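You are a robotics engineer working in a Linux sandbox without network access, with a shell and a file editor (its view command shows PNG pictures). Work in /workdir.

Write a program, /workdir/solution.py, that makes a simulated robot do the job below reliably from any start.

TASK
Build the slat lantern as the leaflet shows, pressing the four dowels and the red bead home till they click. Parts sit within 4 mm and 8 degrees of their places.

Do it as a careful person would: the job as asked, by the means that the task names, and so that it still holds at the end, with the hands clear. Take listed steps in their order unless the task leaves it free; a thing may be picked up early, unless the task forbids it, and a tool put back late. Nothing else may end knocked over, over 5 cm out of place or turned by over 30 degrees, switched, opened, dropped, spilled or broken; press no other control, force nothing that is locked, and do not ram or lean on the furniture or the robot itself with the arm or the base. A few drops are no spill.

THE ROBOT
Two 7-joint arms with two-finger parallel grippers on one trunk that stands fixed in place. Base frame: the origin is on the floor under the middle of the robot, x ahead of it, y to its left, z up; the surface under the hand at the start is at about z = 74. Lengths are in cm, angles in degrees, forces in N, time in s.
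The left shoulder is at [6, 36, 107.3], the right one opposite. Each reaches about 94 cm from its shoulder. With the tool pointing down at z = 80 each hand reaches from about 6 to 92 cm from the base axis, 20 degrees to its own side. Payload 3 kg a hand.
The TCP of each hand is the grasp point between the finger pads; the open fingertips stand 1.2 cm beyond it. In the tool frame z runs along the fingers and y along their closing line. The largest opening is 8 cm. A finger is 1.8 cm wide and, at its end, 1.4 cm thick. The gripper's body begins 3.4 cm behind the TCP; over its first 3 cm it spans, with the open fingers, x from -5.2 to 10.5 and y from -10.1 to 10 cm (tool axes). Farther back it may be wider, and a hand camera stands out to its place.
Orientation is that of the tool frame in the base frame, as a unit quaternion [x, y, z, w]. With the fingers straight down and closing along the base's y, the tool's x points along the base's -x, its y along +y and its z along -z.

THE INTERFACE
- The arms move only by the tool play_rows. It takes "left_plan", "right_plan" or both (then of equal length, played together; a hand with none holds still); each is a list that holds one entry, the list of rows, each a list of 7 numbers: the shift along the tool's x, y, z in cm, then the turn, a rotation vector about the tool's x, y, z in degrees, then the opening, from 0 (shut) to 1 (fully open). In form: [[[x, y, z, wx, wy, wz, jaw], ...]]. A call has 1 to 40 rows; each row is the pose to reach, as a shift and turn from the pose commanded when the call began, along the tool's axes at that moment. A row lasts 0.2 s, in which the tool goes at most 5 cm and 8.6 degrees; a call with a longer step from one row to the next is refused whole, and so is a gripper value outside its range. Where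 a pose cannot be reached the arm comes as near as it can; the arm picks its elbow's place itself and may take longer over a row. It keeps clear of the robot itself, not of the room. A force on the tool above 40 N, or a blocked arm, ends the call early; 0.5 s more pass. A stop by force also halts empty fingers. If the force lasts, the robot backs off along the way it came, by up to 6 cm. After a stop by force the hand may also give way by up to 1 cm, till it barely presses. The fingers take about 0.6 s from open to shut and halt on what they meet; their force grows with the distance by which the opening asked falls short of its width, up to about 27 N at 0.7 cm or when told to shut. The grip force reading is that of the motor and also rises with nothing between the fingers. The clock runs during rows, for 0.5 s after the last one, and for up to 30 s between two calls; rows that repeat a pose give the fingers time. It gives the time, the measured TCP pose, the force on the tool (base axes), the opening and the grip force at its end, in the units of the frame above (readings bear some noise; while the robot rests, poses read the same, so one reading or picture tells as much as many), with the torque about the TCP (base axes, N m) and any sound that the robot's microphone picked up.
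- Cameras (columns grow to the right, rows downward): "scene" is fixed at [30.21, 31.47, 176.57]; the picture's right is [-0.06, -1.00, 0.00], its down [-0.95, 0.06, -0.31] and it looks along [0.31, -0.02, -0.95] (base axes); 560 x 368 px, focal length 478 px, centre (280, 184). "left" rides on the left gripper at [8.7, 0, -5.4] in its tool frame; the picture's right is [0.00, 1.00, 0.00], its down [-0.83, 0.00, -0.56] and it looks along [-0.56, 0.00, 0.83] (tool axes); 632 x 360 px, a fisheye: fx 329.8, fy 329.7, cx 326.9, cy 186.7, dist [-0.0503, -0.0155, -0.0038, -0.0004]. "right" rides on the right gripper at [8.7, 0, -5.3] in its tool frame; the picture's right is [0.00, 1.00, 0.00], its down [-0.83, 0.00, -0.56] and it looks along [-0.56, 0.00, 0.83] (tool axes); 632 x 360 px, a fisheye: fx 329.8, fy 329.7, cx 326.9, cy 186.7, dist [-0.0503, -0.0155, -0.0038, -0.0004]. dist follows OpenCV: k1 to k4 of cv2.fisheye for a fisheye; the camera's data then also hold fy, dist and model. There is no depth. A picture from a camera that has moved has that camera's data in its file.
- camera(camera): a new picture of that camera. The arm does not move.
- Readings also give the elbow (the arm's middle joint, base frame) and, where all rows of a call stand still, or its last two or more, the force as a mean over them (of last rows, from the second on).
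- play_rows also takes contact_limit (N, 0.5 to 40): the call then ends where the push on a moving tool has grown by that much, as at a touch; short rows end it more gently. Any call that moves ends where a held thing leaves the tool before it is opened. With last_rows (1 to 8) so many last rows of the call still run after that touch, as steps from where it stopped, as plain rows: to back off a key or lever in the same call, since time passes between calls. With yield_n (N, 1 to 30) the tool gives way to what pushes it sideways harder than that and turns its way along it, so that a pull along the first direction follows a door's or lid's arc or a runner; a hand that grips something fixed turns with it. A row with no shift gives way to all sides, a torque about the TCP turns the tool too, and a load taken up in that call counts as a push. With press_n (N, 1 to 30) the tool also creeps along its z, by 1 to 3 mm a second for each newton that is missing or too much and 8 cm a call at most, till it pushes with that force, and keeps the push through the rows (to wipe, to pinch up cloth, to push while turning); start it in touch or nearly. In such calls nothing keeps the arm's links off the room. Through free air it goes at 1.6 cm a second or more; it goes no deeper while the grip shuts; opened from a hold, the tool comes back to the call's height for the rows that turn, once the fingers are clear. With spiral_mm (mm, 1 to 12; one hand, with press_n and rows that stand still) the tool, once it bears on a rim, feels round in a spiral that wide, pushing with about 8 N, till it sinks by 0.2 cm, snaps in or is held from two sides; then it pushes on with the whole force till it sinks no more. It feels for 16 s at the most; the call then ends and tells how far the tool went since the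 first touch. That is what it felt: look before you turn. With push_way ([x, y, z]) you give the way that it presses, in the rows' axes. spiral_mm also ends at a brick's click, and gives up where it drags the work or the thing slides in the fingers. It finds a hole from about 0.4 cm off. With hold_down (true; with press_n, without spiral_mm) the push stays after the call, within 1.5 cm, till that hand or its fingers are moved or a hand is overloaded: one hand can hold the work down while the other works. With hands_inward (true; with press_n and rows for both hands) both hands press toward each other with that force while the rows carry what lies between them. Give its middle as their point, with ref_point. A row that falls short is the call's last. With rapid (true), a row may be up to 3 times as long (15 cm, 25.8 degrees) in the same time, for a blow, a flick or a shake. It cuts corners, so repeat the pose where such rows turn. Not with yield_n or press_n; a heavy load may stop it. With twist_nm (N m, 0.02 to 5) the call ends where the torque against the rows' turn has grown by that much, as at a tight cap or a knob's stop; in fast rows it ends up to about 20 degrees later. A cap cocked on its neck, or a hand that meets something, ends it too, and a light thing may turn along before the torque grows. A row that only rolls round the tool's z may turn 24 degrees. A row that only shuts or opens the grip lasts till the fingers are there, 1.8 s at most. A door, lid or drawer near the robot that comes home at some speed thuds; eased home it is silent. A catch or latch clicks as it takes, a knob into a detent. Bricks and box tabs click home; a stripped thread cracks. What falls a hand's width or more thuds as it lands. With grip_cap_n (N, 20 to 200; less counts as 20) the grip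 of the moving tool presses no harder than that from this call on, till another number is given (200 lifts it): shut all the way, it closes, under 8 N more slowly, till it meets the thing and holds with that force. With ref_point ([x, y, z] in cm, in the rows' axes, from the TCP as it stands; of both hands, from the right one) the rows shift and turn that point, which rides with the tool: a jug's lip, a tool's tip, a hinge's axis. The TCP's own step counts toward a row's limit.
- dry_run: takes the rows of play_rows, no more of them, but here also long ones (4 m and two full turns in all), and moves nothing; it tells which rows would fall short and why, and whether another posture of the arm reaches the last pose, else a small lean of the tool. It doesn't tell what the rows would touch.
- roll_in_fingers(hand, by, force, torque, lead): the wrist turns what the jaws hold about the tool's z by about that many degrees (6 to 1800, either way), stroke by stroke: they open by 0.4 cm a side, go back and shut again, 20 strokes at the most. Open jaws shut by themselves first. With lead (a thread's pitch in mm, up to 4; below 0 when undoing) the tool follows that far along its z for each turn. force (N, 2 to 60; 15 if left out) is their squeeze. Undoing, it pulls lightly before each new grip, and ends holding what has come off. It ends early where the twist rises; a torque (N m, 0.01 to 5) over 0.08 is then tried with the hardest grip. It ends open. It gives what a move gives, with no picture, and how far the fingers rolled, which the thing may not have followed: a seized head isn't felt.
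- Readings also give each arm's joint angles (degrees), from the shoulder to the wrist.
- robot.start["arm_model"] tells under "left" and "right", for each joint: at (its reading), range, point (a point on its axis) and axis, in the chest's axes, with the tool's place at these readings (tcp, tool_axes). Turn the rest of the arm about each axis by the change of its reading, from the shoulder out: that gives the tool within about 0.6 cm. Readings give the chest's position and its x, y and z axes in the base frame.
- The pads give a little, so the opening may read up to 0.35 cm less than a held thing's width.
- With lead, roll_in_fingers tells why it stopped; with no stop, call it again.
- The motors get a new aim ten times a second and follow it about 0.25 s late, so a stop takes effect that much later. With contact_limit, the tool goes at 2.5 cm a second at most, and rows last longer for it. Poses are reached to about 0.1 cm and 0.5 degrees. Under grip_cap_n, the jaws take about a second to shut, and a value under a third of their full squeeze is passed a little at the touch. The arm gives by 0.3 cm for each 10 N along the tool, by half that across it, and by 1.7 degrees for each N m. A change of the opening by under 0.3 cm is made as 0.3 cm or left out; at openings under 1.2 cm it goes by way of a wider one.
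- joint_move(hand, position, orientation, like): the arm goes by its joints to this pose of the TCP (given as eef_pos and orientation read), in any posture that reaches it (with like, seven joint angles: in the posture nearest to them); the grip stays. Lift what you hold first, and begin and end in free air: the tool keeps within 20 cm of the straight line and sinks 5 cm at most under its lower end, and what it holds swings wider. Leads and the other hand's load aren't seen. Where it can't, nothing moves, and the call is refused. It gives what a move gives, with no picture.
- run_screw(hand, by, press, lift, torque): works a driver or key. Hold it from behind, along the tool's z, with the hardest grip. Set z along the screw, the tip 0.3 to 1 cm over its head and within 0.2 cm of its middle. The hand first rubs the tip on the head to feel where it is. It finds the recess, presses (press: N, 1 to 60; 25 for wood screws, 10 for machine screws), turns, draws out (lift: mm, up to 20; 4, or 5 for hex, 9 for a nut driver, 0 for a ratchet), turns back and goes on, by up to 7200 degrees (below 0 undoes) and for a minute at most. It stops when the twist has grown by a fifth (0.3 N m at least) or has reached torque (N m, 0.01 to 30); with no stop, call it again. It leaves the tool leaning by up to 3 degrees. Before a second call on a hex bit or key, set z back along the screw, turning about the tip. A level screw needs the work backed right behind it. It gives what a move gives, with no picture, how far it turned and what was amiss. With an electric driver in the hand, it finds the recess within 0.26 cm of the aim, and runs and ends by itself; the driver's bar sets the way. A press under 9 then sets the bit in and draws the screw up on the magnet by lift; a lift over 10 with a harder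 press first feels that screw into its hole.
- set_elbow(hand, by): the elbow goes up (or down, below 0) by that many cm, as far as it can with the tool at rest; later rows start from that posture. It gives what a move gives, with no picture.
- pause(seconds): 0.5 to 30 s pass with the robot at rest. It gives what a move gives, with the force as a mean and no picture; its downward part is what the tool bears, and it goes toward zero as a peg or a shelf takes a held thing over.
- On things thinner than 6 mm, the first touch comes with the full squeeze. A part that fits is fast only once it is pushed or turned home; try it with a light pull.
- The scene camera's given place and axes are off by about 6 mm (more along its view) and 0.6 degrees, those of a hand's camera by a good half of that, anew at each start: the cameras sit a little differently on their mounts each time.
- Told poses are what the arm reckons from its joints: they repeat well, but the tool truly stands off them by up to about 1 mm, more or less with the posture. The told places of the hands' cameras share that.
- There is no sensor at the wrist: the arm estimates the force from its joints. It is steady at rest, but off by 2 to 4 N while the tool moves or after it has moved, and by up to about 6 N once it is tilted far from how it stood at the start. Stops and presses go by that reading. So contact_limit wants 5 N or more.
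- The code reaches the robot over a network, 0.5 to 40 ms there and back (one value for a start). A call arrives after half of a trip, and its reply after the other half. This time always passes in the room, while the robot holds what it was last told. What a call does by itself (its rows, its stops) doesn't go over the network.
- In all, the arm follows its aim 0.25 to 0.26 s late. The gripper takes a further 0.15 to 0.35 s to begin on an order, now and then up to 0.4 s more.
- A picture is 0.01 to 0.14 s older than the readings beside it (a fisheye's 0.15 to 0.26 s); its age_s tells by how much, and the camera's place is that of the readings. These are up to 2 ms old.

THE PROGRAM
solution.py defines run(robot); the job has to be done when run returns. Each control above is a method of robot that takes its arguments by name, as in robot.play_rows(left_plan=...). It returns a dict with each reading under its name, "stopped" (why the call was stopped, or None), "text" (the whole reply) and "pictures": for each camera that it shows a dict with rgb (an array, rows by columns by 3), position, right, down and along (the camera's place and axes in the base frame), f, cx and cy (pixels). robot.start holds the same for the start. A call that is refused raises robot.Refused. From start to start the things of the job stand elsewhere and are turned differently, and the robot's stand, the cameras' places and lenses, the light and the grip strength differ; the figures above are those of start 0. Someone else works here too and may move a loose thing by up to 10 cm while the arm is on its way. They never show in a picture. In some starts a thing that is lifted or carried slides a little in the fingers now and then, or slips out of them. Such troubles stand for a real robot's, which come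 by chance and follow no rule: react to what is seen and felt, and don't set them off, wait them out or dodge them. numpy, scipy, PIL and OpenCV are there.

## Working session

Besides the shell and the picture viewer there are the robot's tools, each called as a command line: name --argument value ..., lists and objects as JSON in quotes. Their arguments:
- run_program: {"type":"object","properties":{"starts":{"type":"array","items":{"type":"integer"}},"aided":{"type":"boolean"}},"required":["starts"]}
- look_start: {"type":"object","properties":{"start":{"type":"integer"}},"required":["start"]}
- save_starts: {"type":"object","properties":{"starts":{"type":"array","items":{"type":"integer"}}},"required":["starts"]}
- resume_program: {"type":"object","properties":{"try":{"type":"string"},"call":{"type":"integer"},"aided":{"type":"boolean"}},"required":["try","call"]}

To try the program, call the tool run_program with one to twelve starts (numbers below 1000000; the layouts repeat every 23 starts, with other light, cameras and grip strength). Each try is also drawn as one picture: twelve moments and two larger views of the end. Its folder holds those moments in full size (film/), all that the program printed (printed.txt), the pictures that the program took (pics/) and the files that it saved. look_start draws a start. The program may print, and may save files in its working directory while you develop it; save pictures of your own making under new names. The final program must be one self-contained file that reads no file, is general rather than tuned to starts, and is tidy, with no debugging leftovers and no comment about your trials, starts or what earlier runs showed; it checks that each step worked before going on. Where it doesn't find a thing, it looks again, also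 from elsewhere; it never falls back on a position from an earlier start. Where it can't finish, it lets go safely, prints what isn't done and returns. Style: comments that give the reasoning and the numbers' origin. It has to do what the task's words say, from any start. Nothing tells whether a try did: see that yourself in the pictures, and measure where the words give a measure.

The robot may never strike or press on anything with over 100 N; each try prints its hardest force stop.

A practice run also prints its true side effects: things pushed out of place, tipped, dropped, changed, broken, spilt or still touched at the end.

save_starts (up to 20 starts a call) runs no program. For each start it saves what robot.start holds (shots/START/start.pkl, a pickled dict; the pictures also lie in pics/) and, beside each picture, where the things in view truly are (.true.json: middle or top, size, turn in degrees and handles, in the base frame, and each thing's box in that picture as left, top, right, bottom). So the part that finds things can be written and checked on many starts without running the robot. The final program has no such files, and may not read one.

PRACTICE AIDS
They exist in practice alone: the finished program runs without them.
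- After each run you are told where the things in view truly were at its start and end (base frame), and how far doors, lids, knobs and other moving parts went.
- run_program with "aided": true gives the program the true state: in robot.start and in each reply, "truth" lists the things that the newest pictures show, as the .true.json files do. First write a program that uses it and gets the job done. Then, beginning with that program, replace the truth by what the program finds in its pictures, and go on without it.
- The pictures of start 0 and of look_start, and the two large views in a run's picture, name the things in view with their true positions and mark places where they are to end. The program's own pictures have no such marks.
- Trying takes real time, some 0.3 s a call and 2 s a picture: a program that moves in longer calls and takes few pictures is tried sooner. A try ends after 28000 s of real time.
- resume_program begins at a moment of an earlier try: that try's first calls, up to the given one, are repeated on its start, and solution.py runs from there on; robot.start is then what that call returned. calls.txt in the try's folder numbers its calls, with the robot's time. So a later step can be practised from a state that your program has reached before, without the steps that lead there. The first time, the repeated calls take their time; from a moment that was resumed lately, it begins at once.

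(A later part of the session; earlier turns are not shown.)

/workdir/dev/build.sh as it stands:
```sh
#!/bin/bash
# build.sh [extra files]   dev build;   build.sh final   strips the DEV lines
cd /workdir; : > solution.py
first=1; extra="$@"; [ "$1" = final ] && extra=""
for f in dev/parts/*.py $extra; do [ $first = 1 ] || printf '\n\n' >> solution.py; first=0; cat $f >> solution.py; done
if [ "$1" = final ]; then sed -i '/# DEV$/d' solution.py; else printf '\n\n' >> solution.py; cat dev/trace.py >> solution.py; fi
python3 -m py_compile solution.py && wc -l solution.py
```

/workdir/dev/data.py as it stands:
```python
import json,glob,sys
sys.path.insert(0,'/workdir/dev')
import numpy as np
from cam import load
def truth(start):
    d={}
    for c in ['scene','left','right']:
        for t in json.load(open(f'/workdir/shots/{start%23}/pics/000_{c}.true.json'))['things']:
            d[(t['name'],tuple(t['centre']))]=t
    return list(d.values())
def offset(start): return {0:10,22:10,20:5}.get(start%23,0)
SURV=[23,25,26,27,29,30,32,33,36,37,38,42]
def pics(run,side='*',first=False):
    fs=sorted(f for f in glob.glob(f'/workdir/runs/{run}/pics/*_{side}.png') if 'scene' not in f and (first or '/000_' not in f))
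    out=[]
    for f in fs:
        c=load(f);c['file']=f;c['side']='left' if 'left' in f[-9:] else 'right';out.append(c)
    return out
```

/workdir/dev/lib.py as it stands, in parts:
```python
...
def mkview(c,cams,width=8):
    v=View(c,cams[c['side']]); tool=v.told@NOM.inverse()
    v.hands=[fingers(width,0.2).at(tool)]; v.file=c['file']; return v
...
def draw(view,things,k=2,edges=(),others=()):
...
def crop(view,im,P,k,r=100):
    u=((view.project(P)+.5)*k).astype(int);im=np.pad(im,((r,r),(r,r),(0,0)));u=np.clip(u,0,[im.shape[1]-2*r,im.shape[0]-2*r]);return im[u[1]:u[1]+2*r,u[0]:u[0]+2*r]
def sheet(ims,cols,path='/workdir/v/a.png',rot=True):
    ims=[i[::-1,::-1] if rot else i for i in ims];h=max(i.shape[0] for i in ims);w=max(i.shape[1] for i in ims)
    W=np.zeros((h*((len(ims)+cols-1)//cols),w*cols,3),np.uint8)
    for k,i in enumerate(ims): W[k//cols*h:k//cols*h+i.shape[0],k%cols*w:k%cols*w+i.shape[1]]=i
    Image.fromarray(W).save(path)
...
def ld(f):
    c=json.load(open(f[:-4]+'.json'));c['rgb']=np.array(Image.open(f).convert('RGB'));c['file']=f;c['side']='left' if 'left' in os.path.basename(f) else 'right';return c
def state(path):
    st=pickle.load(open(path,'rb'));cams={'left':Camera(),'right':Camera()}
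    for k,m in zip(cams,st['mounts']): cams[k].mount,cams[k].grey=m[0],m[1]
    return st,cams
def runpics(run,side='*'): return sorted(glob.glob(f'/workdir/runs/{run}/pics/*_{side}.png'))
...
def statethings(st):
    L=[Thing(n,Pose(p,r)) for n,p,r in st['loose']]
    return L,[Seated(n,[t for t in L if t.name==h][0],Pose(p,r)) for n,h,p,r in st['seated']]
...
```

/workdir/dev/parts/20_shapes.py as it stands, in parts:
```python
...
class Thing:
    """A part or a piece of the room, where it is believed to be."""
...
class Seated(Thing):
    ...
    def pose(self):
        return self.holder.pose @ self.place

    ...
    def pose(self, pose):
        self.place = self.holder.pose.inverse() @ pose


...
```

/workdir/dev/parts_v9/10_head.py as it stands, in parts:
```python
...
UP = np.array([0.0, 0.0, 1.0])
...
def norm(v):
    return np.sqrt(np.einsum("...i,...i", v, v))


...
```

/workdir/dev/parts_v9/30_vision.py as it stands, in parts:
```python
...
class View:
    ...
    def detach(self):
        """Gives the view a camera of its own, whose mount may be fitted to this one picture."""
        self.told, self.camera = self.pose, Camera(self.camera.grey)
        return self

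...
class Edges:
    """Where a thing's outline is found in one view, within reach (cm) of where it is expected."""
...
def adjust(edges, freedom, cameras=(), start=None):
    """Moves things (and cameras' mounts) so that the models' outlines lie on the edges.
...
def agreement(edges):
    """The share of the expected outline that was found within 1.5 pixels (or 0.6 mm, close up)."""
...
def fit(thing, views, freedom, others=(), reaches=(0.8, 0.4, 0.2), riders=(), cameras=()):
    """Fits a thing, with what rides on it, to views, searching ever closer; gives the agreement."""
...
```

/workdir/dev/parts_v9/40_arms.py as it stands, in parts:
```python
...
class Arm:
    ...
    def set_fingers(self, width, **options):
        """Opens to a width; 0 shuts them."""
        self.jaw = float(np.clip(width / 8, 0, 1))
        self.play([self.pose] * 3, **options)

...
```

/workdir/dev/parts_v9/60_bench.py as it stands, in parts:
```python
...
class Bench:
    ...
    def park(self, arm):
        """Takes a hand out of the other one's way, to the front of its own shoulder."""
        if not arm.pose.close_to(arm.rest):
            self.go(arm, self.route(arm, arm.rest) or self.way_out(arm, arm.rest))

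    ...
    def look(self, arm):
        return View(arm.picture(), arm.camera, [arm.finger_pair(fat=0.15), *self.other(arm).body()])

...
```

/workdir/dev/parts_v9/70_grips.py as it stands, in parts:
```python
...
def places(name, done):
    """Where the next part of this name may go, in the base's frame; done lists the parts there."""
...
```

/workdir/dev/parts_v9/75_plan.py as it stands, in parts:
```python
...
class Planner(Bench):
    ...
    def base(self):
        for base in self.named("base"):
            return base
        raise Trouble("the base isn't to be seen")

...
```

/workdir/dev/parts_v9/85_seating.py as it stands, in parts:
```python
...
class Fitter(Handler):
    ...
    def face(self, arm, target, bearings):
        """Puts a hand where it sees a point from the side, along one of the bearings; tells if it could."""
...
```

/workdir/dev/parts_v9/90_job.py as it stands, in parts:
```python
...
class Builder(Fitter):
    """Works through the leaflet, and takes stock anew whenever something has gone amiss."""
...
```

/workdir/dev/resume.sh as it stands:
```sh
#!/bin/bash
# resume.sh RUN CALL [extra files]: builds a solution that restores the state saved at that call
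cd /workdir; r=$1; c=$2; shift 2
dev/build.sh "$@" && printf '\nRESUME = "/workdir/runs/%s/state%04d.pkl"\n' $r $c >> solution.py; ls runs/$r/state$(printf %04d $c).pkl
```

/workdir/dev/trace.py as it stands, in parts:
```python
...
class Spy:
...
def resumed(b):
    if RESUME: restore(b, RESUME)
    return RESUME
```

```bash
cd /workdir; cat dev/parts/60_bench.py; sed -n 1,200p dev/lib.py
```

```text
# ---------------------------------------------------------------------------------------------
# The bench: what lies where, and how the hands get about
# ---------------------------------------------------------------------------------------------
# Clearances. Things are known to about 0.15 cm, the room and the hand's own shape to about 0.4.
FINGER_ROOM, BODY_ROOM = 0.15, 0.55
TRAVEL_ROOMS = (2.0, 0.7, 0.35)  # in free moves the arm lags and cuts corners, so more is better
LOAD_ROOM = 0.6  # how high over things a load is carried, should it have slid down
TOUCH = 10.0  # a push that counts as a touch; the force reading is off by up to 6 N

# Where the hands look from, as seen from the table's near left corner: x, y, z, yaw, pitch. The
# yaws differ widely because only a turn about the vertical shows how a camera sits in its mount.
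LOOKOUTS = {"left": [(6, -16, 23, 0, 0), (20, -14, 28, 0, -10), (18, -30, 21, -70, 0),
                     (16, -36, 20, 0, 0), (18, -42, 21, 55, 0), (8, -52, 25, -15, 0)],
            "right": [(6, -64, 26, 0, 0), (24, -68, 28, 0, -5), (12, -50, 22, 55, 0),
                      (14, -58, 23, -30, 0)]}
ELSEWHERE = (5, -6, 0, 20, 0)  # added to these for a second look at what hasn't been found
KIT = ["base", "roof", "rack", "shade", "tea light", "bead"] + [c + " slat" for c in LAYERS] * 2


# A way is a list of poses, which are joined by straight lines, and of leaps, in which the joints go
# straight to new angles.
Leap = namedtuple("Leap", "pose joints")


def slide_of(name):
    """How far a load may slide down in the fingers and still be held."""
    return 1.8 if name == "shade" else 1.1


def at_height(arm, pose, z):
    return arm.drawn_in(Pose([*pose.pos[:2], z], pose.rot))


def in_way(arm, space, pose, width=None, load=None, room=None, limbs=True):
    """The things that the arm comes too near to at a pose; room is the clearance for all of it."""
    found = space.touched(arm.finger_pair(pose, width), room or FINGER_ROOM)
    for body in (HAND.at(pose), *(arm.limbs(pose) if limbs else ())):
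        found |= space.touched(body, room or BODY_ROOM)
    if load:
        found |= space.touched(load.at((pose @ load.pose).lifted(-slide_of(load.name))), room or FINGER_ROOM)
    return found


class Postures:
    """Tells which postures keep an arm's limbs clear and its joints within their ranges.

    An arm that is too near to something or to a joint's end already, or too twisted, may only not get worse.
    """

    def __init__(self, arm, space):
        self.arm, self.space = arm, space
        self.room = next((r for r in (BODY_ROOM, 0, -1, -2) if self.clear(arm.joints, r)), -3)
        self.most = max(TWIST_MOST, abs(arm.joints[2]) + 2)
        self.leeway = min(3, arm.linkage.leeway(arm.joints) - 1)

    def clear(self, joints, room):
        limbs = self.arm.limbs(self.arm.linkage.chain(joints)[0], joints)
        return not any(self.space.touched(limb, room) for limb in limbs)

    def fits(self, joints):
        return (self.arm.linkage.leeway(joints) > self.leeway and abs(joints[2]) <= self.most
                and self.clear(joints, self.room))

    def near_hand(self, pose, room):
        return in_way(self.arm, self.space, pose, load=self.arm.load, room=room, limbs=False)

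    def run_through(self, joints, poses):
        """The joints at each of the poses, as far as they fit, and the most that the arm twists."""
        found, twist = [joints], 0
        for a, b in zip(poses, poses[1:]):
            for pose in self.arm.line(a, b, 2.5):
                joints = self.arm.linkage.follow(joints, pose)
                twist = max(twist, abs(joints[2]))
                if not self.fits(joints):
                    return found, np.inf
            found.append(joints)
        return found, twist

    def can_leap(self, start, end, stray, steps):
        """Whether the joints can go straight from start to end; stray is how far the hand may swerve.

        With the wrist or the shoulder stretched out, the arm doesn't take the posture asked.
        """
        if end[5] < 3 or abs(end[1]) < 6:
            return False
        first, last = (self.arm.linkage.chain(joints)[0].pos for joints in (start, end))
        for share in np.linspace(1, 0, steps, endpoint=False):
            joints = start + share * (end - start)
            pose = self.arm.linkage.chain(joints)[0]
            if norm(pose.pos - first - share * (last - first)) > stray or pose.pos[2] < min(first[2], last[2]) - 4:
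                return False
            if not self.fits(joints) or self.near_hand(pose, 0.5 + stray / 10):
                return False
        return True

    def with_elbow(self, way, then):
        """The way, with a swing of the elbow put in where the limbs need one; or None.

        then are the poses that follow on it.
        """
        poses = [self.arm.pose, *way, *then]
        plain, twist = self.run_through(self.arm.joints, poses)
        best = (twist - 12, way)  # a swing has to be worth it
        for i in sorted({0, 1, len(way) // 2, len(way) - 1, len(way)} & set(range(len(plain)))):
            for sense in (1, -1) if best[0] > TWIST_EASY else ():
                for joints in self.arm.linkage.swings(plain[i], sense):
                    if not self.can_leap(plain[i], joints, 2, 2):
                        break
                    twist = self.run_through(joints, poses[i:])[1] if abs(joints[2]) < best[0] else np.inf
                    if twist < best[0]:
                        best = (twist, [*way[:i], Leap(poses[i], joints), *way[i:]])
        return best[1] if best[0] < np.inf else None


class Bench:
    def __init__(self, robot):
        self.robot = robot
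        self.left, self.right = Arm(robot, "left"), Arm(robot, "right")
        self.room = None
        self.loose = []  # what stands on the table
        self.seated = []  # what sits in the rack or on the base
        self.failed = []  # the poses of grips that haven't worked

    def other(self, arm):
        return self.right if arm.side == "left" else self.left

    @property
    def things(self):
        return self.loose + self.seated

    def named(self, name):
        return [t for t in self.loose if t.name == name]

    def on(self, holder):
        return [t for t in self.seated if t.holder is holder]

    def riders(self, holder):
        """What shows, besides its outline, where a thing stands: the parts on it, and open holes."""
        parts = [t for t in self.on(holder) if t.kind in ("dowel", "slat", "roof")]
        holes = places("dowel", parts) if holder.kind == "base" else []
        return parts + [Seated("hole", holder, place.lifted(DOWEL_SUNK)) for place in holes]

    def scene(self):
        """All that can hide something from a camera."""
        return [*self.things, self.room.leaflet, *(a.carried() for a in (self.left, self.right) if a.load)]

    # --- getting about ---
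    def space(self, arm=None, without=(), also=()):
        """What is in the way; with an arm, the other arm too."""
        large, other = [*self.room.furniture, *also], arm and self.other(arm)
        if other:
            large += other.body() + ([other.carried()] if other.load else [])
        return Space([t for t in self.things if t not in without], large)

    def tracks(self, start, goal):
        """Tracks as seen from above: straight, with the turn first, by a place with room to turn in,
        backing out from beside the leaflet first, and bowed to either side. All keep over the table."""
        yield [start, goal]
        yield [start, Pose(start.pos, goal.rot), goal]
        corner = self.room.corner
        middle, aside = corner.inward((start.pos + goal.pos) / 2), unit(cross(UP, goal.pos - start.pos))
        for x, y in ((middle[0], -18), (12, -18), (8, -26)):
            via = corner.outward([min(x, middle[0]), min(y, middle[1]), middle[2]])
            yield [start, Pose(via, start.rot), Pose(via, goal.rot), goal]
        if corner.inward(start.pos)[0] > 24:
            yield [start, start.shifted([-14, 0, 0]), goal]
        for via in (corner.outward(middle + bow * aside) for bow in (-9, 9, -16, 16)):
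            if self.room.on_table(via, 6):
                yield [start, Pose(via, goal.rot), goal]

    def low_way(self, arm, track):
        """The track, just over whatever lies under it, so that a load can't fall far; and its cost."""
        space, level = Space(self.things, [self.room.table]), min(track[0].pos[2], track[-1].pos[2])
        poses = track[:1] + [p for a, b in zip(track, track[1:]) for p in arm.line(a, b, 1.5)]
        heights = [next((z for z in level + np.arange(0, 15, 0.5) if not in_way(
            arm, space, at_height(arm, p, z), load=arm.load, room=LOAD_ROOM, limbs=False)), level + 15) for p in poses]
        heights = ndimage.maximum_filter1d(heights, 3)
        bends = np.r_[True, np.abs(np.diff(heights, 2)) > 0.01, True]
        way = [at_height(arm, p, z) for p, z, bend in zip(poses, heights, bends)
               if bend or any(p.close_to(corner) for corner in track)]
        return np.sum(heights - level + 2), [*way, track[-1]]

    def ways(self, arm, goal):
        """Ways to a goal, each with the room to be kept on it: low ones for a load, then ever higher
        ones, and last those that pass under the other hand."""
        tracks, (bottom, top) = list(self.tracks(arm.pose, goal)), sorted((arm.pose.pos[2], goal.pos[2]))
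        if arm.load and norm((goal.pos - arm.pose.pos)[:2]) > 3:
            for _, way in sorted((self.low_way(arm, t) for t in tracks), key=lambda low: low[0]):
                yield way, TRAVEL_ROOMS[-1]
        levels = [top + rise for rise in (0, 3, 7, 12)] + [z for z in (bottom + 8, bottom + 3) if z < top]
        for room, level, track in itertools.product(TRAVEL_ROOMS, levels, tracks):
            yield [*(at_height(arm, p, level) for p in track), goal], room

    def route(self, arm, goal, then=()):
        """A free way to a goal, or None."""
        if not arm.reaches(goal):
            return None
        postures = Postures(arm, self.space(arm))
        too_near = postures.near_hand

        def free(pose, room):
            found = too_near(pose, room)
            if arm.spare(pose) < -0.5 or not found <= near[room]:
                return False
            rising = norm((pose.pos - arm.pose.pos)[:2]) < 0.5 and pose.pos[2] >= arm.pose.pos[2]
            return not found or too_near(pose, 0.1) <= (touching if rising else set())

        # What the hand is near to at either end can't be given that much room on the way.
        near = {room: too_near(arm.pose, room) | too_near(goal, room) for room in TRAVEL_ROOMS}
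        touching, failures = too_near(arm.pose, 0.1), 0
        for whole, room in self.ways(arm, goal):
            way = [b for a, b in zip([arm.pose] + whole, whole) if b is goal or not a.close_to(b)]
            if all(free(p, room) for a, b in zip([arm.pose] + way, way) for p in arm.line(a, b, 1.4)):
                way, failures = postures.with_elbow(way, then), failures + 1
                if way or failures > 12:
                    return way
        return None

    def route_by_leap(self, arm, goal, then=()):
        """A way on which the arm first leaps back to its plain posture, with the hand upright; or None.

        After a grip that leans far over, the wrist may stand so that no straight line leads on.
        """
        postures, ghost = Postures(arm, self.space(arm)), copy.copy(arm)
        upright = from_vector(swing(goal.rot[:, 2], -UP)) @ goal.rot
        touching = postures.near_hand(arm.pose, 0.1)
        for rise in (0, 3, 7, 12):
            start = arm.drawn_in(arm.pose.lifted(rise))
            joints, twist = postures.run_through(arm.joints, [arm.pose, start])
            if twist == np.inf or any(postures.near_hand(p, 0.1) - touching for p in arm.line(arm.pose, start, 1)):
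                break
            if postures.near_hand(start, 0.1):
                continue
            for higher, pos in itertools.product((0, 5, 10), (start.pos, goal.pos, arm.rest.pos)):
                ghost.pose = at_height(arm, Pose(pos, upright), max(start.pos[2], pos[2]) + higher)
                ghost.joints = arm.plain_posture(ghost.pose)
                steps = int(np.abs(ghost.joints - joints[-1]).max() / 3) + 2
                if postures.can_leap(joints[-1], ghost.joints, 12, steps):
                    onward = self.route(ghost, goal, then)
                    if onward:
                        return [start, Leap(ghost.pose, ghost.joints), *onward]
        return None

    def get_clear(self, arm):
        """Takes a hand sideways off whatever it would scrape along as it rises, unless its load is
        threaded on something, which it would drag along."""
        space = self.space(arm)
        if arm.load and space.touched(arm.carried(), -0.3):
            return None
        too_near = Postures(arm, space).near_hand
        touching = too_near(arm.pose, 0.1)
        for far, bearing in itertools.product((0, 1, 2, 3.5), range(0, 360, 45)):
            aside = arm.pose.shifted(far * turn("z", bearing)[:, 0] + UP * min(far, 0.6))
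            if all(too_near(p, 0.1) <= touching for p in arm.line(arm.pose, aside, 0.5)) and arm.reaches(aside):
                if not any(too_near(aside.lifted(rise), TRAVEL_ROOMS[-1]) for rise in (1, 2, 4, 7, 10)):
                    return far and arm.move(aside, pace=0.5, settle=1, contact_limit=TOUCH)
        return None

    def go(self, arm, way):
        """Follows a way and comes to rest; gives the reason of a stop, or None."""
        if not way:
            return None
        for i, step in enumerate(way):
            if isinstance(step, Leap):
                return self.go(arm, way[:i]) or arm.leap(*step) or self.go(arm, way[i + 1:])
        pace = 2.5 if arm.load else 3.5
        # Only on the way down could something that stands unseen be caught against the table.
        if way[-1].pos[2] < min([arm.pose, *way][-2].pos[2] - 1, TABLE + 15):
            return arm.move(*way[:-1], pace=pace) or arm.move(way[-1], pace=0.5, settle=2, contact_limit=TOUCH)
        return arm.move(*way, pace=pace, settle=2)

    def way_out(self, arm, goal, then=()):
        """A way for a hand that has no plain one, or None."""
        self.get_clear(arm)
        return self.route(arm, goal, then) or self.route_by_leap(arm, goal, then)

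    def travel(self, arm, goal, then=()):
        """Takes a hand to a goal in free air, in a posture from which it can go on through then."""
        way = self.route(arm, goal, then)
        if way is None:
            self.park(self.other(arm))
            way = self.way_out(arm, goal, then) or self.route(arm, goal, then[:1])
        if way is None:
            raise Trouble(f"there is no free way for the {arm.side} hand")
        stopped = self.go(arm, way)
        trace("travel", arm.side, len(way), stopped, arm.pose.pos, arm.joints, arm.elbow)  # DEV
        if stopped:
            raise Trouble(f"the {arm.side} hand was stopped on its way ({stopped})")
        if not arm.pose.close_to(goal, 1.2):
            raise Trouble(f"the {arm.side} hand fell short of its goal")

    def park(self, arm):
        """Takes a hand out of the other one's way, to the front of its own shoulder."""
        if not arm.pose.close_to(arm.rest):
            self.go(arm, self.route(arm, arm.rest) or self.way_out(arm, arm.rest))

    # --- looking ---
    def look(self, arm):
        return View(arm.picture(), arm.camera, [arm.finger_pair(fat=0.15), *self.other(arm).body()])

    def tour(self, offset=0):
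        """Pictures of the whole table, from all lookouts that can be got to."""
        views = []
        for arm in (self.left, self.right):
            for x, y, z, yaw, pitch in np.add(LOOKOUTS[arm.side], offset):
                spot = arm.drawn_in(self.room.corner @ tool([x, y, z], yaw, pitch))
                if not self.route(arm, spot):
                    self.park(arm)
                if self.route(arm, spot):
                    self.travel(arm, spot)
                    views.append(self.look(arm))
                    views[-1].hands += [arm.carried()] if arm.load else []
            self.park(arm)
        return views

    def survey(self):
        """Finds the room and the kit, and calibrates the cameras on it."""
        # Nothing is known yet but that the hands start in free air, high over the table's front.
        self.right.move(self.right.rest)
        for y, pitch in ((22, 8), (12, 15), (30, 15)):
            self.left.move(tool([56, y, TABLE + 31], 0, pitch), settle=2)
            first = self.look(self.left)
            self.room = find_room([first])
            if self.room:
                break
        else:
            raise Trouble("the leaflet isn't to be seen")
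        views = [first] + self.tour()
        self.room = find_room(views) or self.room
        # Until the cameras are calibrated their views disagree, so each mark is sought in one alone.
        calibrate(views, find([n for n in KIT if is_mark(n)], views, self.room, count=1))
        self.room = find_room(views) or self.room
        self.loose = find(KIT, views, self.room)
        calibrate(views, self.loose)
        for thing in self.loose:
            fit(thing, best_views(thing, views, self.things), freedom_of(thing), self.things, (0.3,))
            self.take_in(thing, views)

    def take_in(self, thing, views):
        """Notes what goes with a thing that has been found: the base's grain, the rack's dowels."""
        if thing.kind == "base":
            thing.pose = along_grain(thing, views, self.things)
        if thing.kind == "rack":
            self.seated = [t for t in self.seated if t.holder is not thing]
            dowels = [Seated("dowel", thing, Pose([k * RACK_PITCH, 0, RACK_FLOOR])) for k in (-1.5, -0.5, 0.5, 1.5)]
            self.seated += [dowel for dowel in dowels if is_wood(dowel, views, self.things)]

    def missing(self):
        """The names of the parts of the kit whose places aren't known."""
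        known = self.things + [arm.load for arm in (self.left, self.right) if arm.load]
        return list((Counter(KIT + ["dowel"] * 4) - Counter(t.name for t in known)).elements())

    def is_there(self, thing, views, reaches=(0.8, 0.4, 0.2)):
        """Fits a thing, and what rides on it, to views; tells whether it is there."""
        before = thing.pose
        score = fit(thing, views, freedom_of(thing), self.scene(), reaches, self.riders(thing))
        trace("refit", thing.name, score, thing.pose.pos - before.pos, wrap(thing.pose.yaw - before.yaw))  # DEV
        if score < enough(thing) or thing.kind == "slat" and not is_whole(thing, views, self.scene()):
            thing.pose = before
            return False
        return True

    def seek_base(self, base, views):
        """Finds a base that has been shifted, by the uppermost flat part on it."""
        top = [base, *(t for t in self.on(base) if t.kind in ("slat", "roof"))][-1]
        before, place = base.pose, base.pose.inverse() @ top.pose
        guesses = Overview(views, self.room).guesses(top.name, [], place.pos[2])
        for pose in (g.pose @ t @ place.inverse() for g in guesses for t in turns_of(top)):
            base.pose = standing(*pose.pos[:2], pose.yaw)
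            if abs(wrap(pose.yaw - before.yaw)) <= 45 and self.is_there(base, best_views(base, views, self.loose)):
                return
        base.pose = before

    def resurvey(self, offset):
        """Looks the whole table over again and forgets what is no longer where it was; gives the views."""
        views = self.tour(offset)
        for rack in self.named("rack"):  # it is fixed to the table, but its dowels may be gone
            self.take_in(rack, views)
        for thing in [t for t in self.loose if t.kind != "rack"]:
            if self.is_there(thing, best_views(thing, views, self.loose), (0.5, 0.25)):
                continue
            trace("gone", thing.name, thing.pose.pos)  # DEV
            if thing.kind == "base":
                self.seek_base(thing, views)
            else:
                self.loose.remove(thing)
        return views

    def seek(self, name, views):
        found = find_anyhow(name, views, self.room, self.things)
        trace("missing", name, found and found.pose, found and found.pose.tilt)  # DEV
        if found:
            snap("found " + name, best_views(found, views, self.things, 2) or views[:1], [found])  # DEV
            self.loose.append(found)
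            self.take_in(found, views)
import glob,sys
sys.path.insert(0,'/workdir/dev')
for _f in sorted(glob.glob('/workdir/dev/parts/*.py')): exec(compile(open(_f).read(),_f,'exec'))
from data import truth,offset,SURV,pics
from PIL import Image
np.set_printoptions(precision=3,suppress=True,linewidth=200)
NOM=Pose([8.66,0,-5.29],np.array([[0,1,0],[-0.8272,0,-0.5619],[-0.5619,0,0.8272]]).T)
def mkview(c,cams,width=8):
    v=View(c,cams[c['side']]); tool=v.told@NOM.inverse()
    v.hands=[fingers(width,0.2).at(tool)]; v.file=c['file']; return v
def truethings(s):
    out=[]
    for t in truth(s):
        n=t['name'].replace('lantern ','').replace('battery ','').replace('cut bottle ','')
        out.append(Thing(n,standing(t['centre'][0],t['centre'][1],t['yaw'],t['foot_top_z'][0])))
    return out
def draw(view,things,k=2,edges=(),others=()):
    im=cv2.resize(view.rgb.astype(np.uint8),None,fx=k,fy=k,interpolation=cv2.INTER_CUBIC)
    for t in things:
        for s in t.solids:
            p,n=outline(s,t.pose,view,3);P=t.pose.outward(p);P=P[view.shows(P,[o for o in others if o is not t])]
            for u in view.project(P): cv2.circle(im,tuple(((u+.5)*k-.5).round().astype(int)),0 if k<2 else 1,(0,255,255),-1)
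    for e in edges:
        if e.view is view:
            for u in e.pixels: cv2.circle(im,tuple(((u+.5)*k-.5).round().astype(int)),1,(255,0,255),-1)
    return im
def crop(view,im,P,k,r=100):
    u=((view.project(P)+.5)*k).astype(int);im=np.pad(im,((r,r),(r,r),(0,0)));u=np.clip(u,0,[im.shape[1]-2*r,im.shape[0]-2*r]);return im[u[1]:u[1]+2*r,u[0]:u[0]+2*r]
def sheet(ims,cols,path='/workdir/v/a.png',rot=True):
    ims=[i[::-1,::-1] if rot else i for i in ims];h=max(i.shape[0] for i in ims);w=max(i.shape[1] for i in ims)
    W=np.zeros((h*((len(ims)+cols-1)//cols),w*cols,3),np.uint8)
    for k,i in enumerate(ims): W[k//cols*h:k//cols*h+i.shape[0],k%cols*w:k%cols*w+i.shape[1]]=i
    Image.fromarray(W).save(path)
import pickle
def calibrated(s):
    m,T=pickle.load(open(f'/workdir/dev/cal/cal{s}.pkl','rb'))
    cams={'left':Camera(),'right':Camera()}
    for k in cams: cams[k].mount=m[k]
    return cams,[mkview(c,cams) for c in pics(f'007_start{s}')],[Thing(n,Pose(p,r)) for n,p,r in T]
def rect(v,pose,hx,hy,res):
    X,Y=np.meshgrid(np.arange(-hx,hx,1/res),np.arange(-hy,hy,1/res))
    return sample(v.rgb,v.project(pose.outward(np.stack([X,Y,0*X],-1)))).astype(np.uint8).copy()
def side(v,p,hx,z0,z1,res,grid=1,yaw=None):
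    """vertical plane through p facing the camera, with a cm grid"""
    d=np.array(p,float)-v.pose.pos;a=heading(d)-90 if yaw is None else yaw;u=turn('z',a)[:,0]
    X,Z=np.meshgrid(np.arange(-hx,hx,1/res),np.arange(z1,z0,-1/res))
    im=sample(v.rgb,v.project(np.array(p,float)+X[...,None]*u+Z[...,None]*UP)).astype(np.uint8).copy()
    for x in np.arange(-int(hx),hx,grid): im[::4,int(round((x+hx)*res))%im.shape[1]]=(0,255,255)
    for z in np.arange(0,z1,grid): im[int(round((z1-z)*res))%im.shape[0],::4]=(0,255,255)
    return im
def vray(v,uv):
    d=(np.array(uv,float)-v.centre)/v.focal;td=norm(d);th=td
    for _ in range(20): th=td/np.polyval([*v.lens[::-1],1],th*th)
    return v.pose.rot@np.r_[np.sin(th)*d/td,np.cos(th)]
def vtri(obs):
    A=np.zeros((3,3));b=np.zeros(3)
    for v,uv in obs:
        d=vray(v,uv);M=np.eye(3)-np.outer(d,d);A+=M;b+=M@v.pose.pos
    return np.linalg.solve(A,b)
def vonz(v,uv,z):
    d=vray(v,uv);return v.pose.pos+d*(z-v.pose.pos[2])/d[2]
import json,os
def ld(f):
    c=json.load(open(f[:-4]+'.json'));c['rgb']=np.array(Image.open(f).convert('RGB'));c['file']=f;c['side']='left' if 'left' in os.path.basename(f) else 'right';return c
def state(path):
    st=pickle.load(open(path,'rb'));cams={'left':Camera(),'right':Camera()}
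    for k,m in zip(cams,st['mounts']): cams[k].mount,cams[k].grey=m[0],m[1]
    return st,cams
def runpics(run,side='*'): return sorted(glob.glob(f'/workdir/runs/{run}/pics/*_{side}.png'))
def callpics(run):
    """call number -> picture file"""
    cs=[int(l.split()[0]) for l in open(f'/workdir/runs/{run}/calls.txt') if ' camera' in l]
    fs=sorted([f for f in glob.glob(f'/workdir/runs/{run}/pics/*.png') if not os.path.basename(f).startswith('000')],key=lambda f:int(os.path.basename(f).split('_')[0]))
    return dict(zip(cs[len(cs)-len(fs):],fs))
def laststate(run,call):
    fs=[f for f in sorted(glob.glob(f'/workdir/runs/{run}/state*.pkl')) if int(f[-8:-4])<=call]
    return state(fs[-1])
def callview(run,call,width=8):
    st,cams=laststate(run,call);return mkview(ld(callpics(run)[call]),cams,width)
def statethings(st):
    L=[Thing(n,Pose(p,r)) for n,p,r in st['loose']]
    return L,[Seated(n,[t for t in L if t.name==h][0],Pose(p,r)) for n,h,p,r in st['seated']]
import re as _re
class _R: pass
def reading(run,call,side):
    """last joints, pose, width of an arm up to a call"""
    txt=open(f'/workdir/runs/{run}/replies.txt').read();best=None
    for m in _re.finditer(r'^\[(\d+)\] (.*?)(?=^\[\d+\] |\Z)',txt,_re.S|_re.M):
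        if int(m.group(1))<=call and f'{side}_joint angles' in m.group(2): best=m.group(2)
    g=lambda k:np.array(eval(_re.search(side+'_'+k+r': (.*)',best).group(1)),float)
    return g('joint angles'),Pose(g('eef_pos'),Rotation.from_quat(g('orientation')).as_matrix()),float(g('width'))
def builder(run,call):
    """a Builder without a robot, as it stood at a call"""
    s=int(run.split('start')[1])%23;r=_R();r.start=pickle.load(open(f'/workdir/shots/{s}/start.pkl','rb'))
    b=Builder(r);st,cams=laststate(run,call);b.loose,b.seated=statethings(st);b.room=Room(Pose(st['room'][0]),Pose(st['room'][1]))
    for a in (b.left,b.right):
        a.camera=cams[a.side];a.joints,a.pose,a.width=reading(run,call,a.side)
    return b
def trace(*a): pass
def snap(*a): pass
def tourviews(run,call,n=10,statecall=None):
    """the last n pictures up to a call"""
    cp=callpics(run);ks=[k for k in cp if k<=call][-n:];st,cams=laststate(run,statecall or call)
    return [mkview(ld(cp[k]),cams,reading(run,k,ld(cp[k])['side'])[2]) for k in ks]
```

```bash
cd /workdir; cat > dev/exp/sides.py <<'E'
def run(robot):
    robot = Spy(robot)
    b = Builder(robot)
    resumed(b)
    b.loose = [t for t in b.loose if t.name != "bead"]
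    mid = b.base.pose.pos + UP * 6
    for arm, bearings in ((b.left, (0, -25, -50, 20)), (b.right, (30, 50, 70, 90))):
        arm.set_fingers(8)
        for be in bearings:
            ok = b.face(arm, mid, [be])
            print(arm.side, be, ok)
            if ok:
                b.look(arm)
        b.park(arm)
E
dev/resume.sh 033_start153 371 dev/exp/sides.py
```

```text
2763 solution.py
runs/033_start153/state0371.pkl
```

resume_program --try "033_start153" --call 392

```text
start 153: the program ran to its end; ended at 864 s after 28 calls; force stops 0; side effects: none; picture: runs/035_start153/film.png
truly, at the start (base frame, cm): lantern base middle [74.9, 13.7, 75.5], turned -88.0 degrees; battery tea light middle [79.3, 25.7, 75.7], turned -95.0 degrees; cut bottle shade middle [62.3, 6.2, 77.3], turned 63.0 degrees; red slat middle [64.4, 43.5, 74.7], turned 6.0 degrees; red slat middle [77.4, 48.0, 74.7], turned 5.0 degrees; orange slat middle [64.0, 27.0, 74.7], turned 4.0 degrees; orange slat middle [76.0, 32.5, 74.7], turned 0.0 degrees; yellow slat middle [63.4, 48.0, 74.7], turned 4.0 degrees; yellow slat middle [75.6, 38.5, 74.7], turned -10.0 degrees; green slat middle [59.0, 37.0, 74.7], turned 0.0 degrees; green slat middle [80.8, 42.9, 74.7], turned -180.0 degrees; blue slat middle [60.6, 32.6, 74.7], turned -9.0 degrees; blue slat middle [60.9, 20.6, 74.7], turned 11.0 degrees; lantern roof middle [67.3, -8.7, 75.8], turned -16.0 degrees; dowel middle [79.5, -0.5, 79.5], turned 180.0 degrees; dowel middle [79.5, -4.5, 79.5], turned 180.0 degrees
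truly, at the end (base frame, cm): lantern base middle [74.8, 13.7, 75.5], turned -89.0 degrees; cut bottle shade middle [75.0, 13.7, 79.7], turned 78.0 degrees; red slat middle [79.1, 13.8, 77.1], turned -89.0 degrees; red slat middle [70.5, 13.6, 77.1], turned -89.0 degrees; orange slat middle [74.8, 17.9, 78.6], turned 2.0 degrees; orange slat middle [75.0, 9.3, 78.6], turned 1.0 degrees; yellow slat middle [70.6, 13.5, 80.1], turned -88.0 degrees; yellow slat middle [79.2, 13.8, 80.1], turned -88.0 degrees; green slat middle [75.0, 9.3, 81.6], turned 2.0 degrees; green slat middle [74.8, 17.9, 81.6], turned -178.0 degrees; blue slat middle [79.3, 13.6, 83.1], turned -88.0 degrees; blue slat middle [70.6, 13.5, 83.1], turned -88.0 degrees; lantern roof middle [75.1, 13.5, 85.7], turned 2.0 degrees; dowel middle [70.5, 17.8, 80.2], turned -167.0 degrees; dowel middle [70.7, 9.2, 80.1], turned -162.0 degrees; dowel middle [79.1, 18.1, 80.1], turned -147.0 degrees
left 0 True
left -25 True
left -50 True
left 20 True
right 30 True
right 50 True
right 70 True
right 90 True
```

```bash
cd /workdir/dev; cat > t_side.py <<'E'
from lib import *
st,cams=state('/workdir/runs/033_start153/state0371.pkl')
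L,S=statethings(st); base=[t for t in L if t.name=='base'][0]
fs=[f for f in runpics('035_start153') if not os.path.basename(f).startswith('000')][-8:]
print(fs)
views=[mkview(ld(f),cams) for f in fs]
scene=[base]+S
for v in views:
    b=copy.copy(base); p0=base.pose
    s=fit(base,[v],(0.3,0.3,0,0,0,2),scene,(0.6,0.3,0.2)); print('base alone',s,base.pose.pos,base.pose.yaw); base.pose=p0
fit(base,views,(0.3,0.3,0,0,0,2),scene,(0.6,0.3,0.2)); print(base.pose.pos,base.pose.yaw)
for v in views: v.detach()
for v in views:
    E=[Edges(base,v,0.3,scene)]; adjust(E,{base:(0,0,0,0,0,0)},[v.camera]); E=[Edges(base,v,0.2,scene)]; adjust(E,{base:(0,0,0,0,0,0)},[v.camera]); print(v.camera.mount,agreement(E))
for t in S:
    if t.kind in('slat','roof'):
        tw=Thing(t.name,t.pose); s=fit(tw,views,(.3,.3,.15,.5,.5,1),[o for o in scene if o is not t],(0.5,.3,.2))
        nominal=min(places(t.name,[]),key=lambda p:norm(p.pos-t.place.pos))
        print(t.name,round(s,2),tw.pose.pos-(base.pose@nominal).pos,'was',t.pose.pos-(base.pose@nominal).pos); t.pose=tw.pose
sheet([crop(v,draw(v,[base]+[t for t in S if t.kind in('slat','roof')],2,others=scene),base.pose.pos+UP*6,2,230) for v in views],4)
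E
python3 t_side.py
```

```text
['/workdir/runs/035_start153/pics/444_left.png', '/workdir/runs/035_start153/pics/447_left.png', '/workdir/runs/035_start153/pics/450_left.png', '/workdir/runs/035_start153/pics/453_left.png', '/workdir/runs/035_start153/pics/458_right.png', '/workdir/runs/035_start153/pics/461_right.png', '/workdir/runs/035_start153/pics/464_right.png', '/workdir/runs/035_start153/pics/468_right.png']
base alone 0.9772727272727273 [75.058 13.543 74.   ] 90.94574992393363
base alone 0.8888888888888888 [75.071 13.449 74.   ] 91.31446367381248
base alone 0.9555555555555556 [75.046 13.307 74.   ] 91.29392665947309
base alone 0.8222222222222222 [74.988 13.625 74.   ] 91.25982989389267
base alone 0.9782608695652174 [75.031 13.644 74.   ] 91.23599884033594
base alone 1.0 [75.009 13.713 74.   ] 91.23974974647108
base alone 0.9787234042553191 [74.942 13.744 74.   ] 91.34185474314056
base alone 0.9761904761904762 [74.913 13.783 74.   ] 91.28916866025423
[75.    13.656 74.   ] 91.22862999556358
[ 0.033 -0.076 -0.006 -0.07   0.074 -0.139] 0.9772727272727273
[ 0.081 -0.184 -0.041 -0.16   0.174  0.156] 0.9130434782608695
[ 0.147 -0.222 -0.152 -0.049  0.091  0.069] 0.9555555555555556
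[ 0.039 -0.117  0.057 -0.235 -0.038 -0.04 ] 0.8222222222222222
[ 0.043 -0.142 -0.091 -0.211 -0.058 -0.093] 1.0
[-0.055 -0.103 -0.059 -0.115  0.059  0.057] 1.0
[-0.07  -0.275 -0.01  -0.4    0.03   0.166] 0.9787234042553191
[-0.069 -0.099 -0.174 -0.008 -0.022  0.046] 0.9761904761904762
red slat 0.67 [ 0.087  0.043 -0.236] was [ 0.018  0.041 -0.147]
red slat 0.67 [-0.034 -0.001 -0.166] was [-0.03  -0.04  -0.052]
orange slat 0.68 [ 0.062 -0.095 -0.16 ] was [ 0.002 -0.036 -0.104]
orange slat 0.69 [-0.017 -0.006 -0.123] was [ 0.045 -0.007 -0.048]
yellow slat 0.63 [ 0.11  -0.014 -0.144] was [ 0.005 -0.002 -0.005]
yellow slat 0.82 [ 0.039 -0.077 -0.154] was [-0.019 -0.002 -0.034]
green slat 0.56 [ 0.07  -0.069 -0.15 ] was [ 0.039 -0.034 -0.123]
green slat 0.61 [-0.015 -0.003 -0.1  ] was [ 0.106 -0.007 -0.071]
blue slat 0.54 [ 0.202 -0.134 -0.111] was [ 0.008 -0.019 -0.04 ]
blue slat 0.91 [ 0.045 -0.058 -0.137] was [ 0.049 -0.012 -0.033]
roof 0.74 [ 0.237 -0.16  -0.088] was [0.034 0.003 0.005]
```

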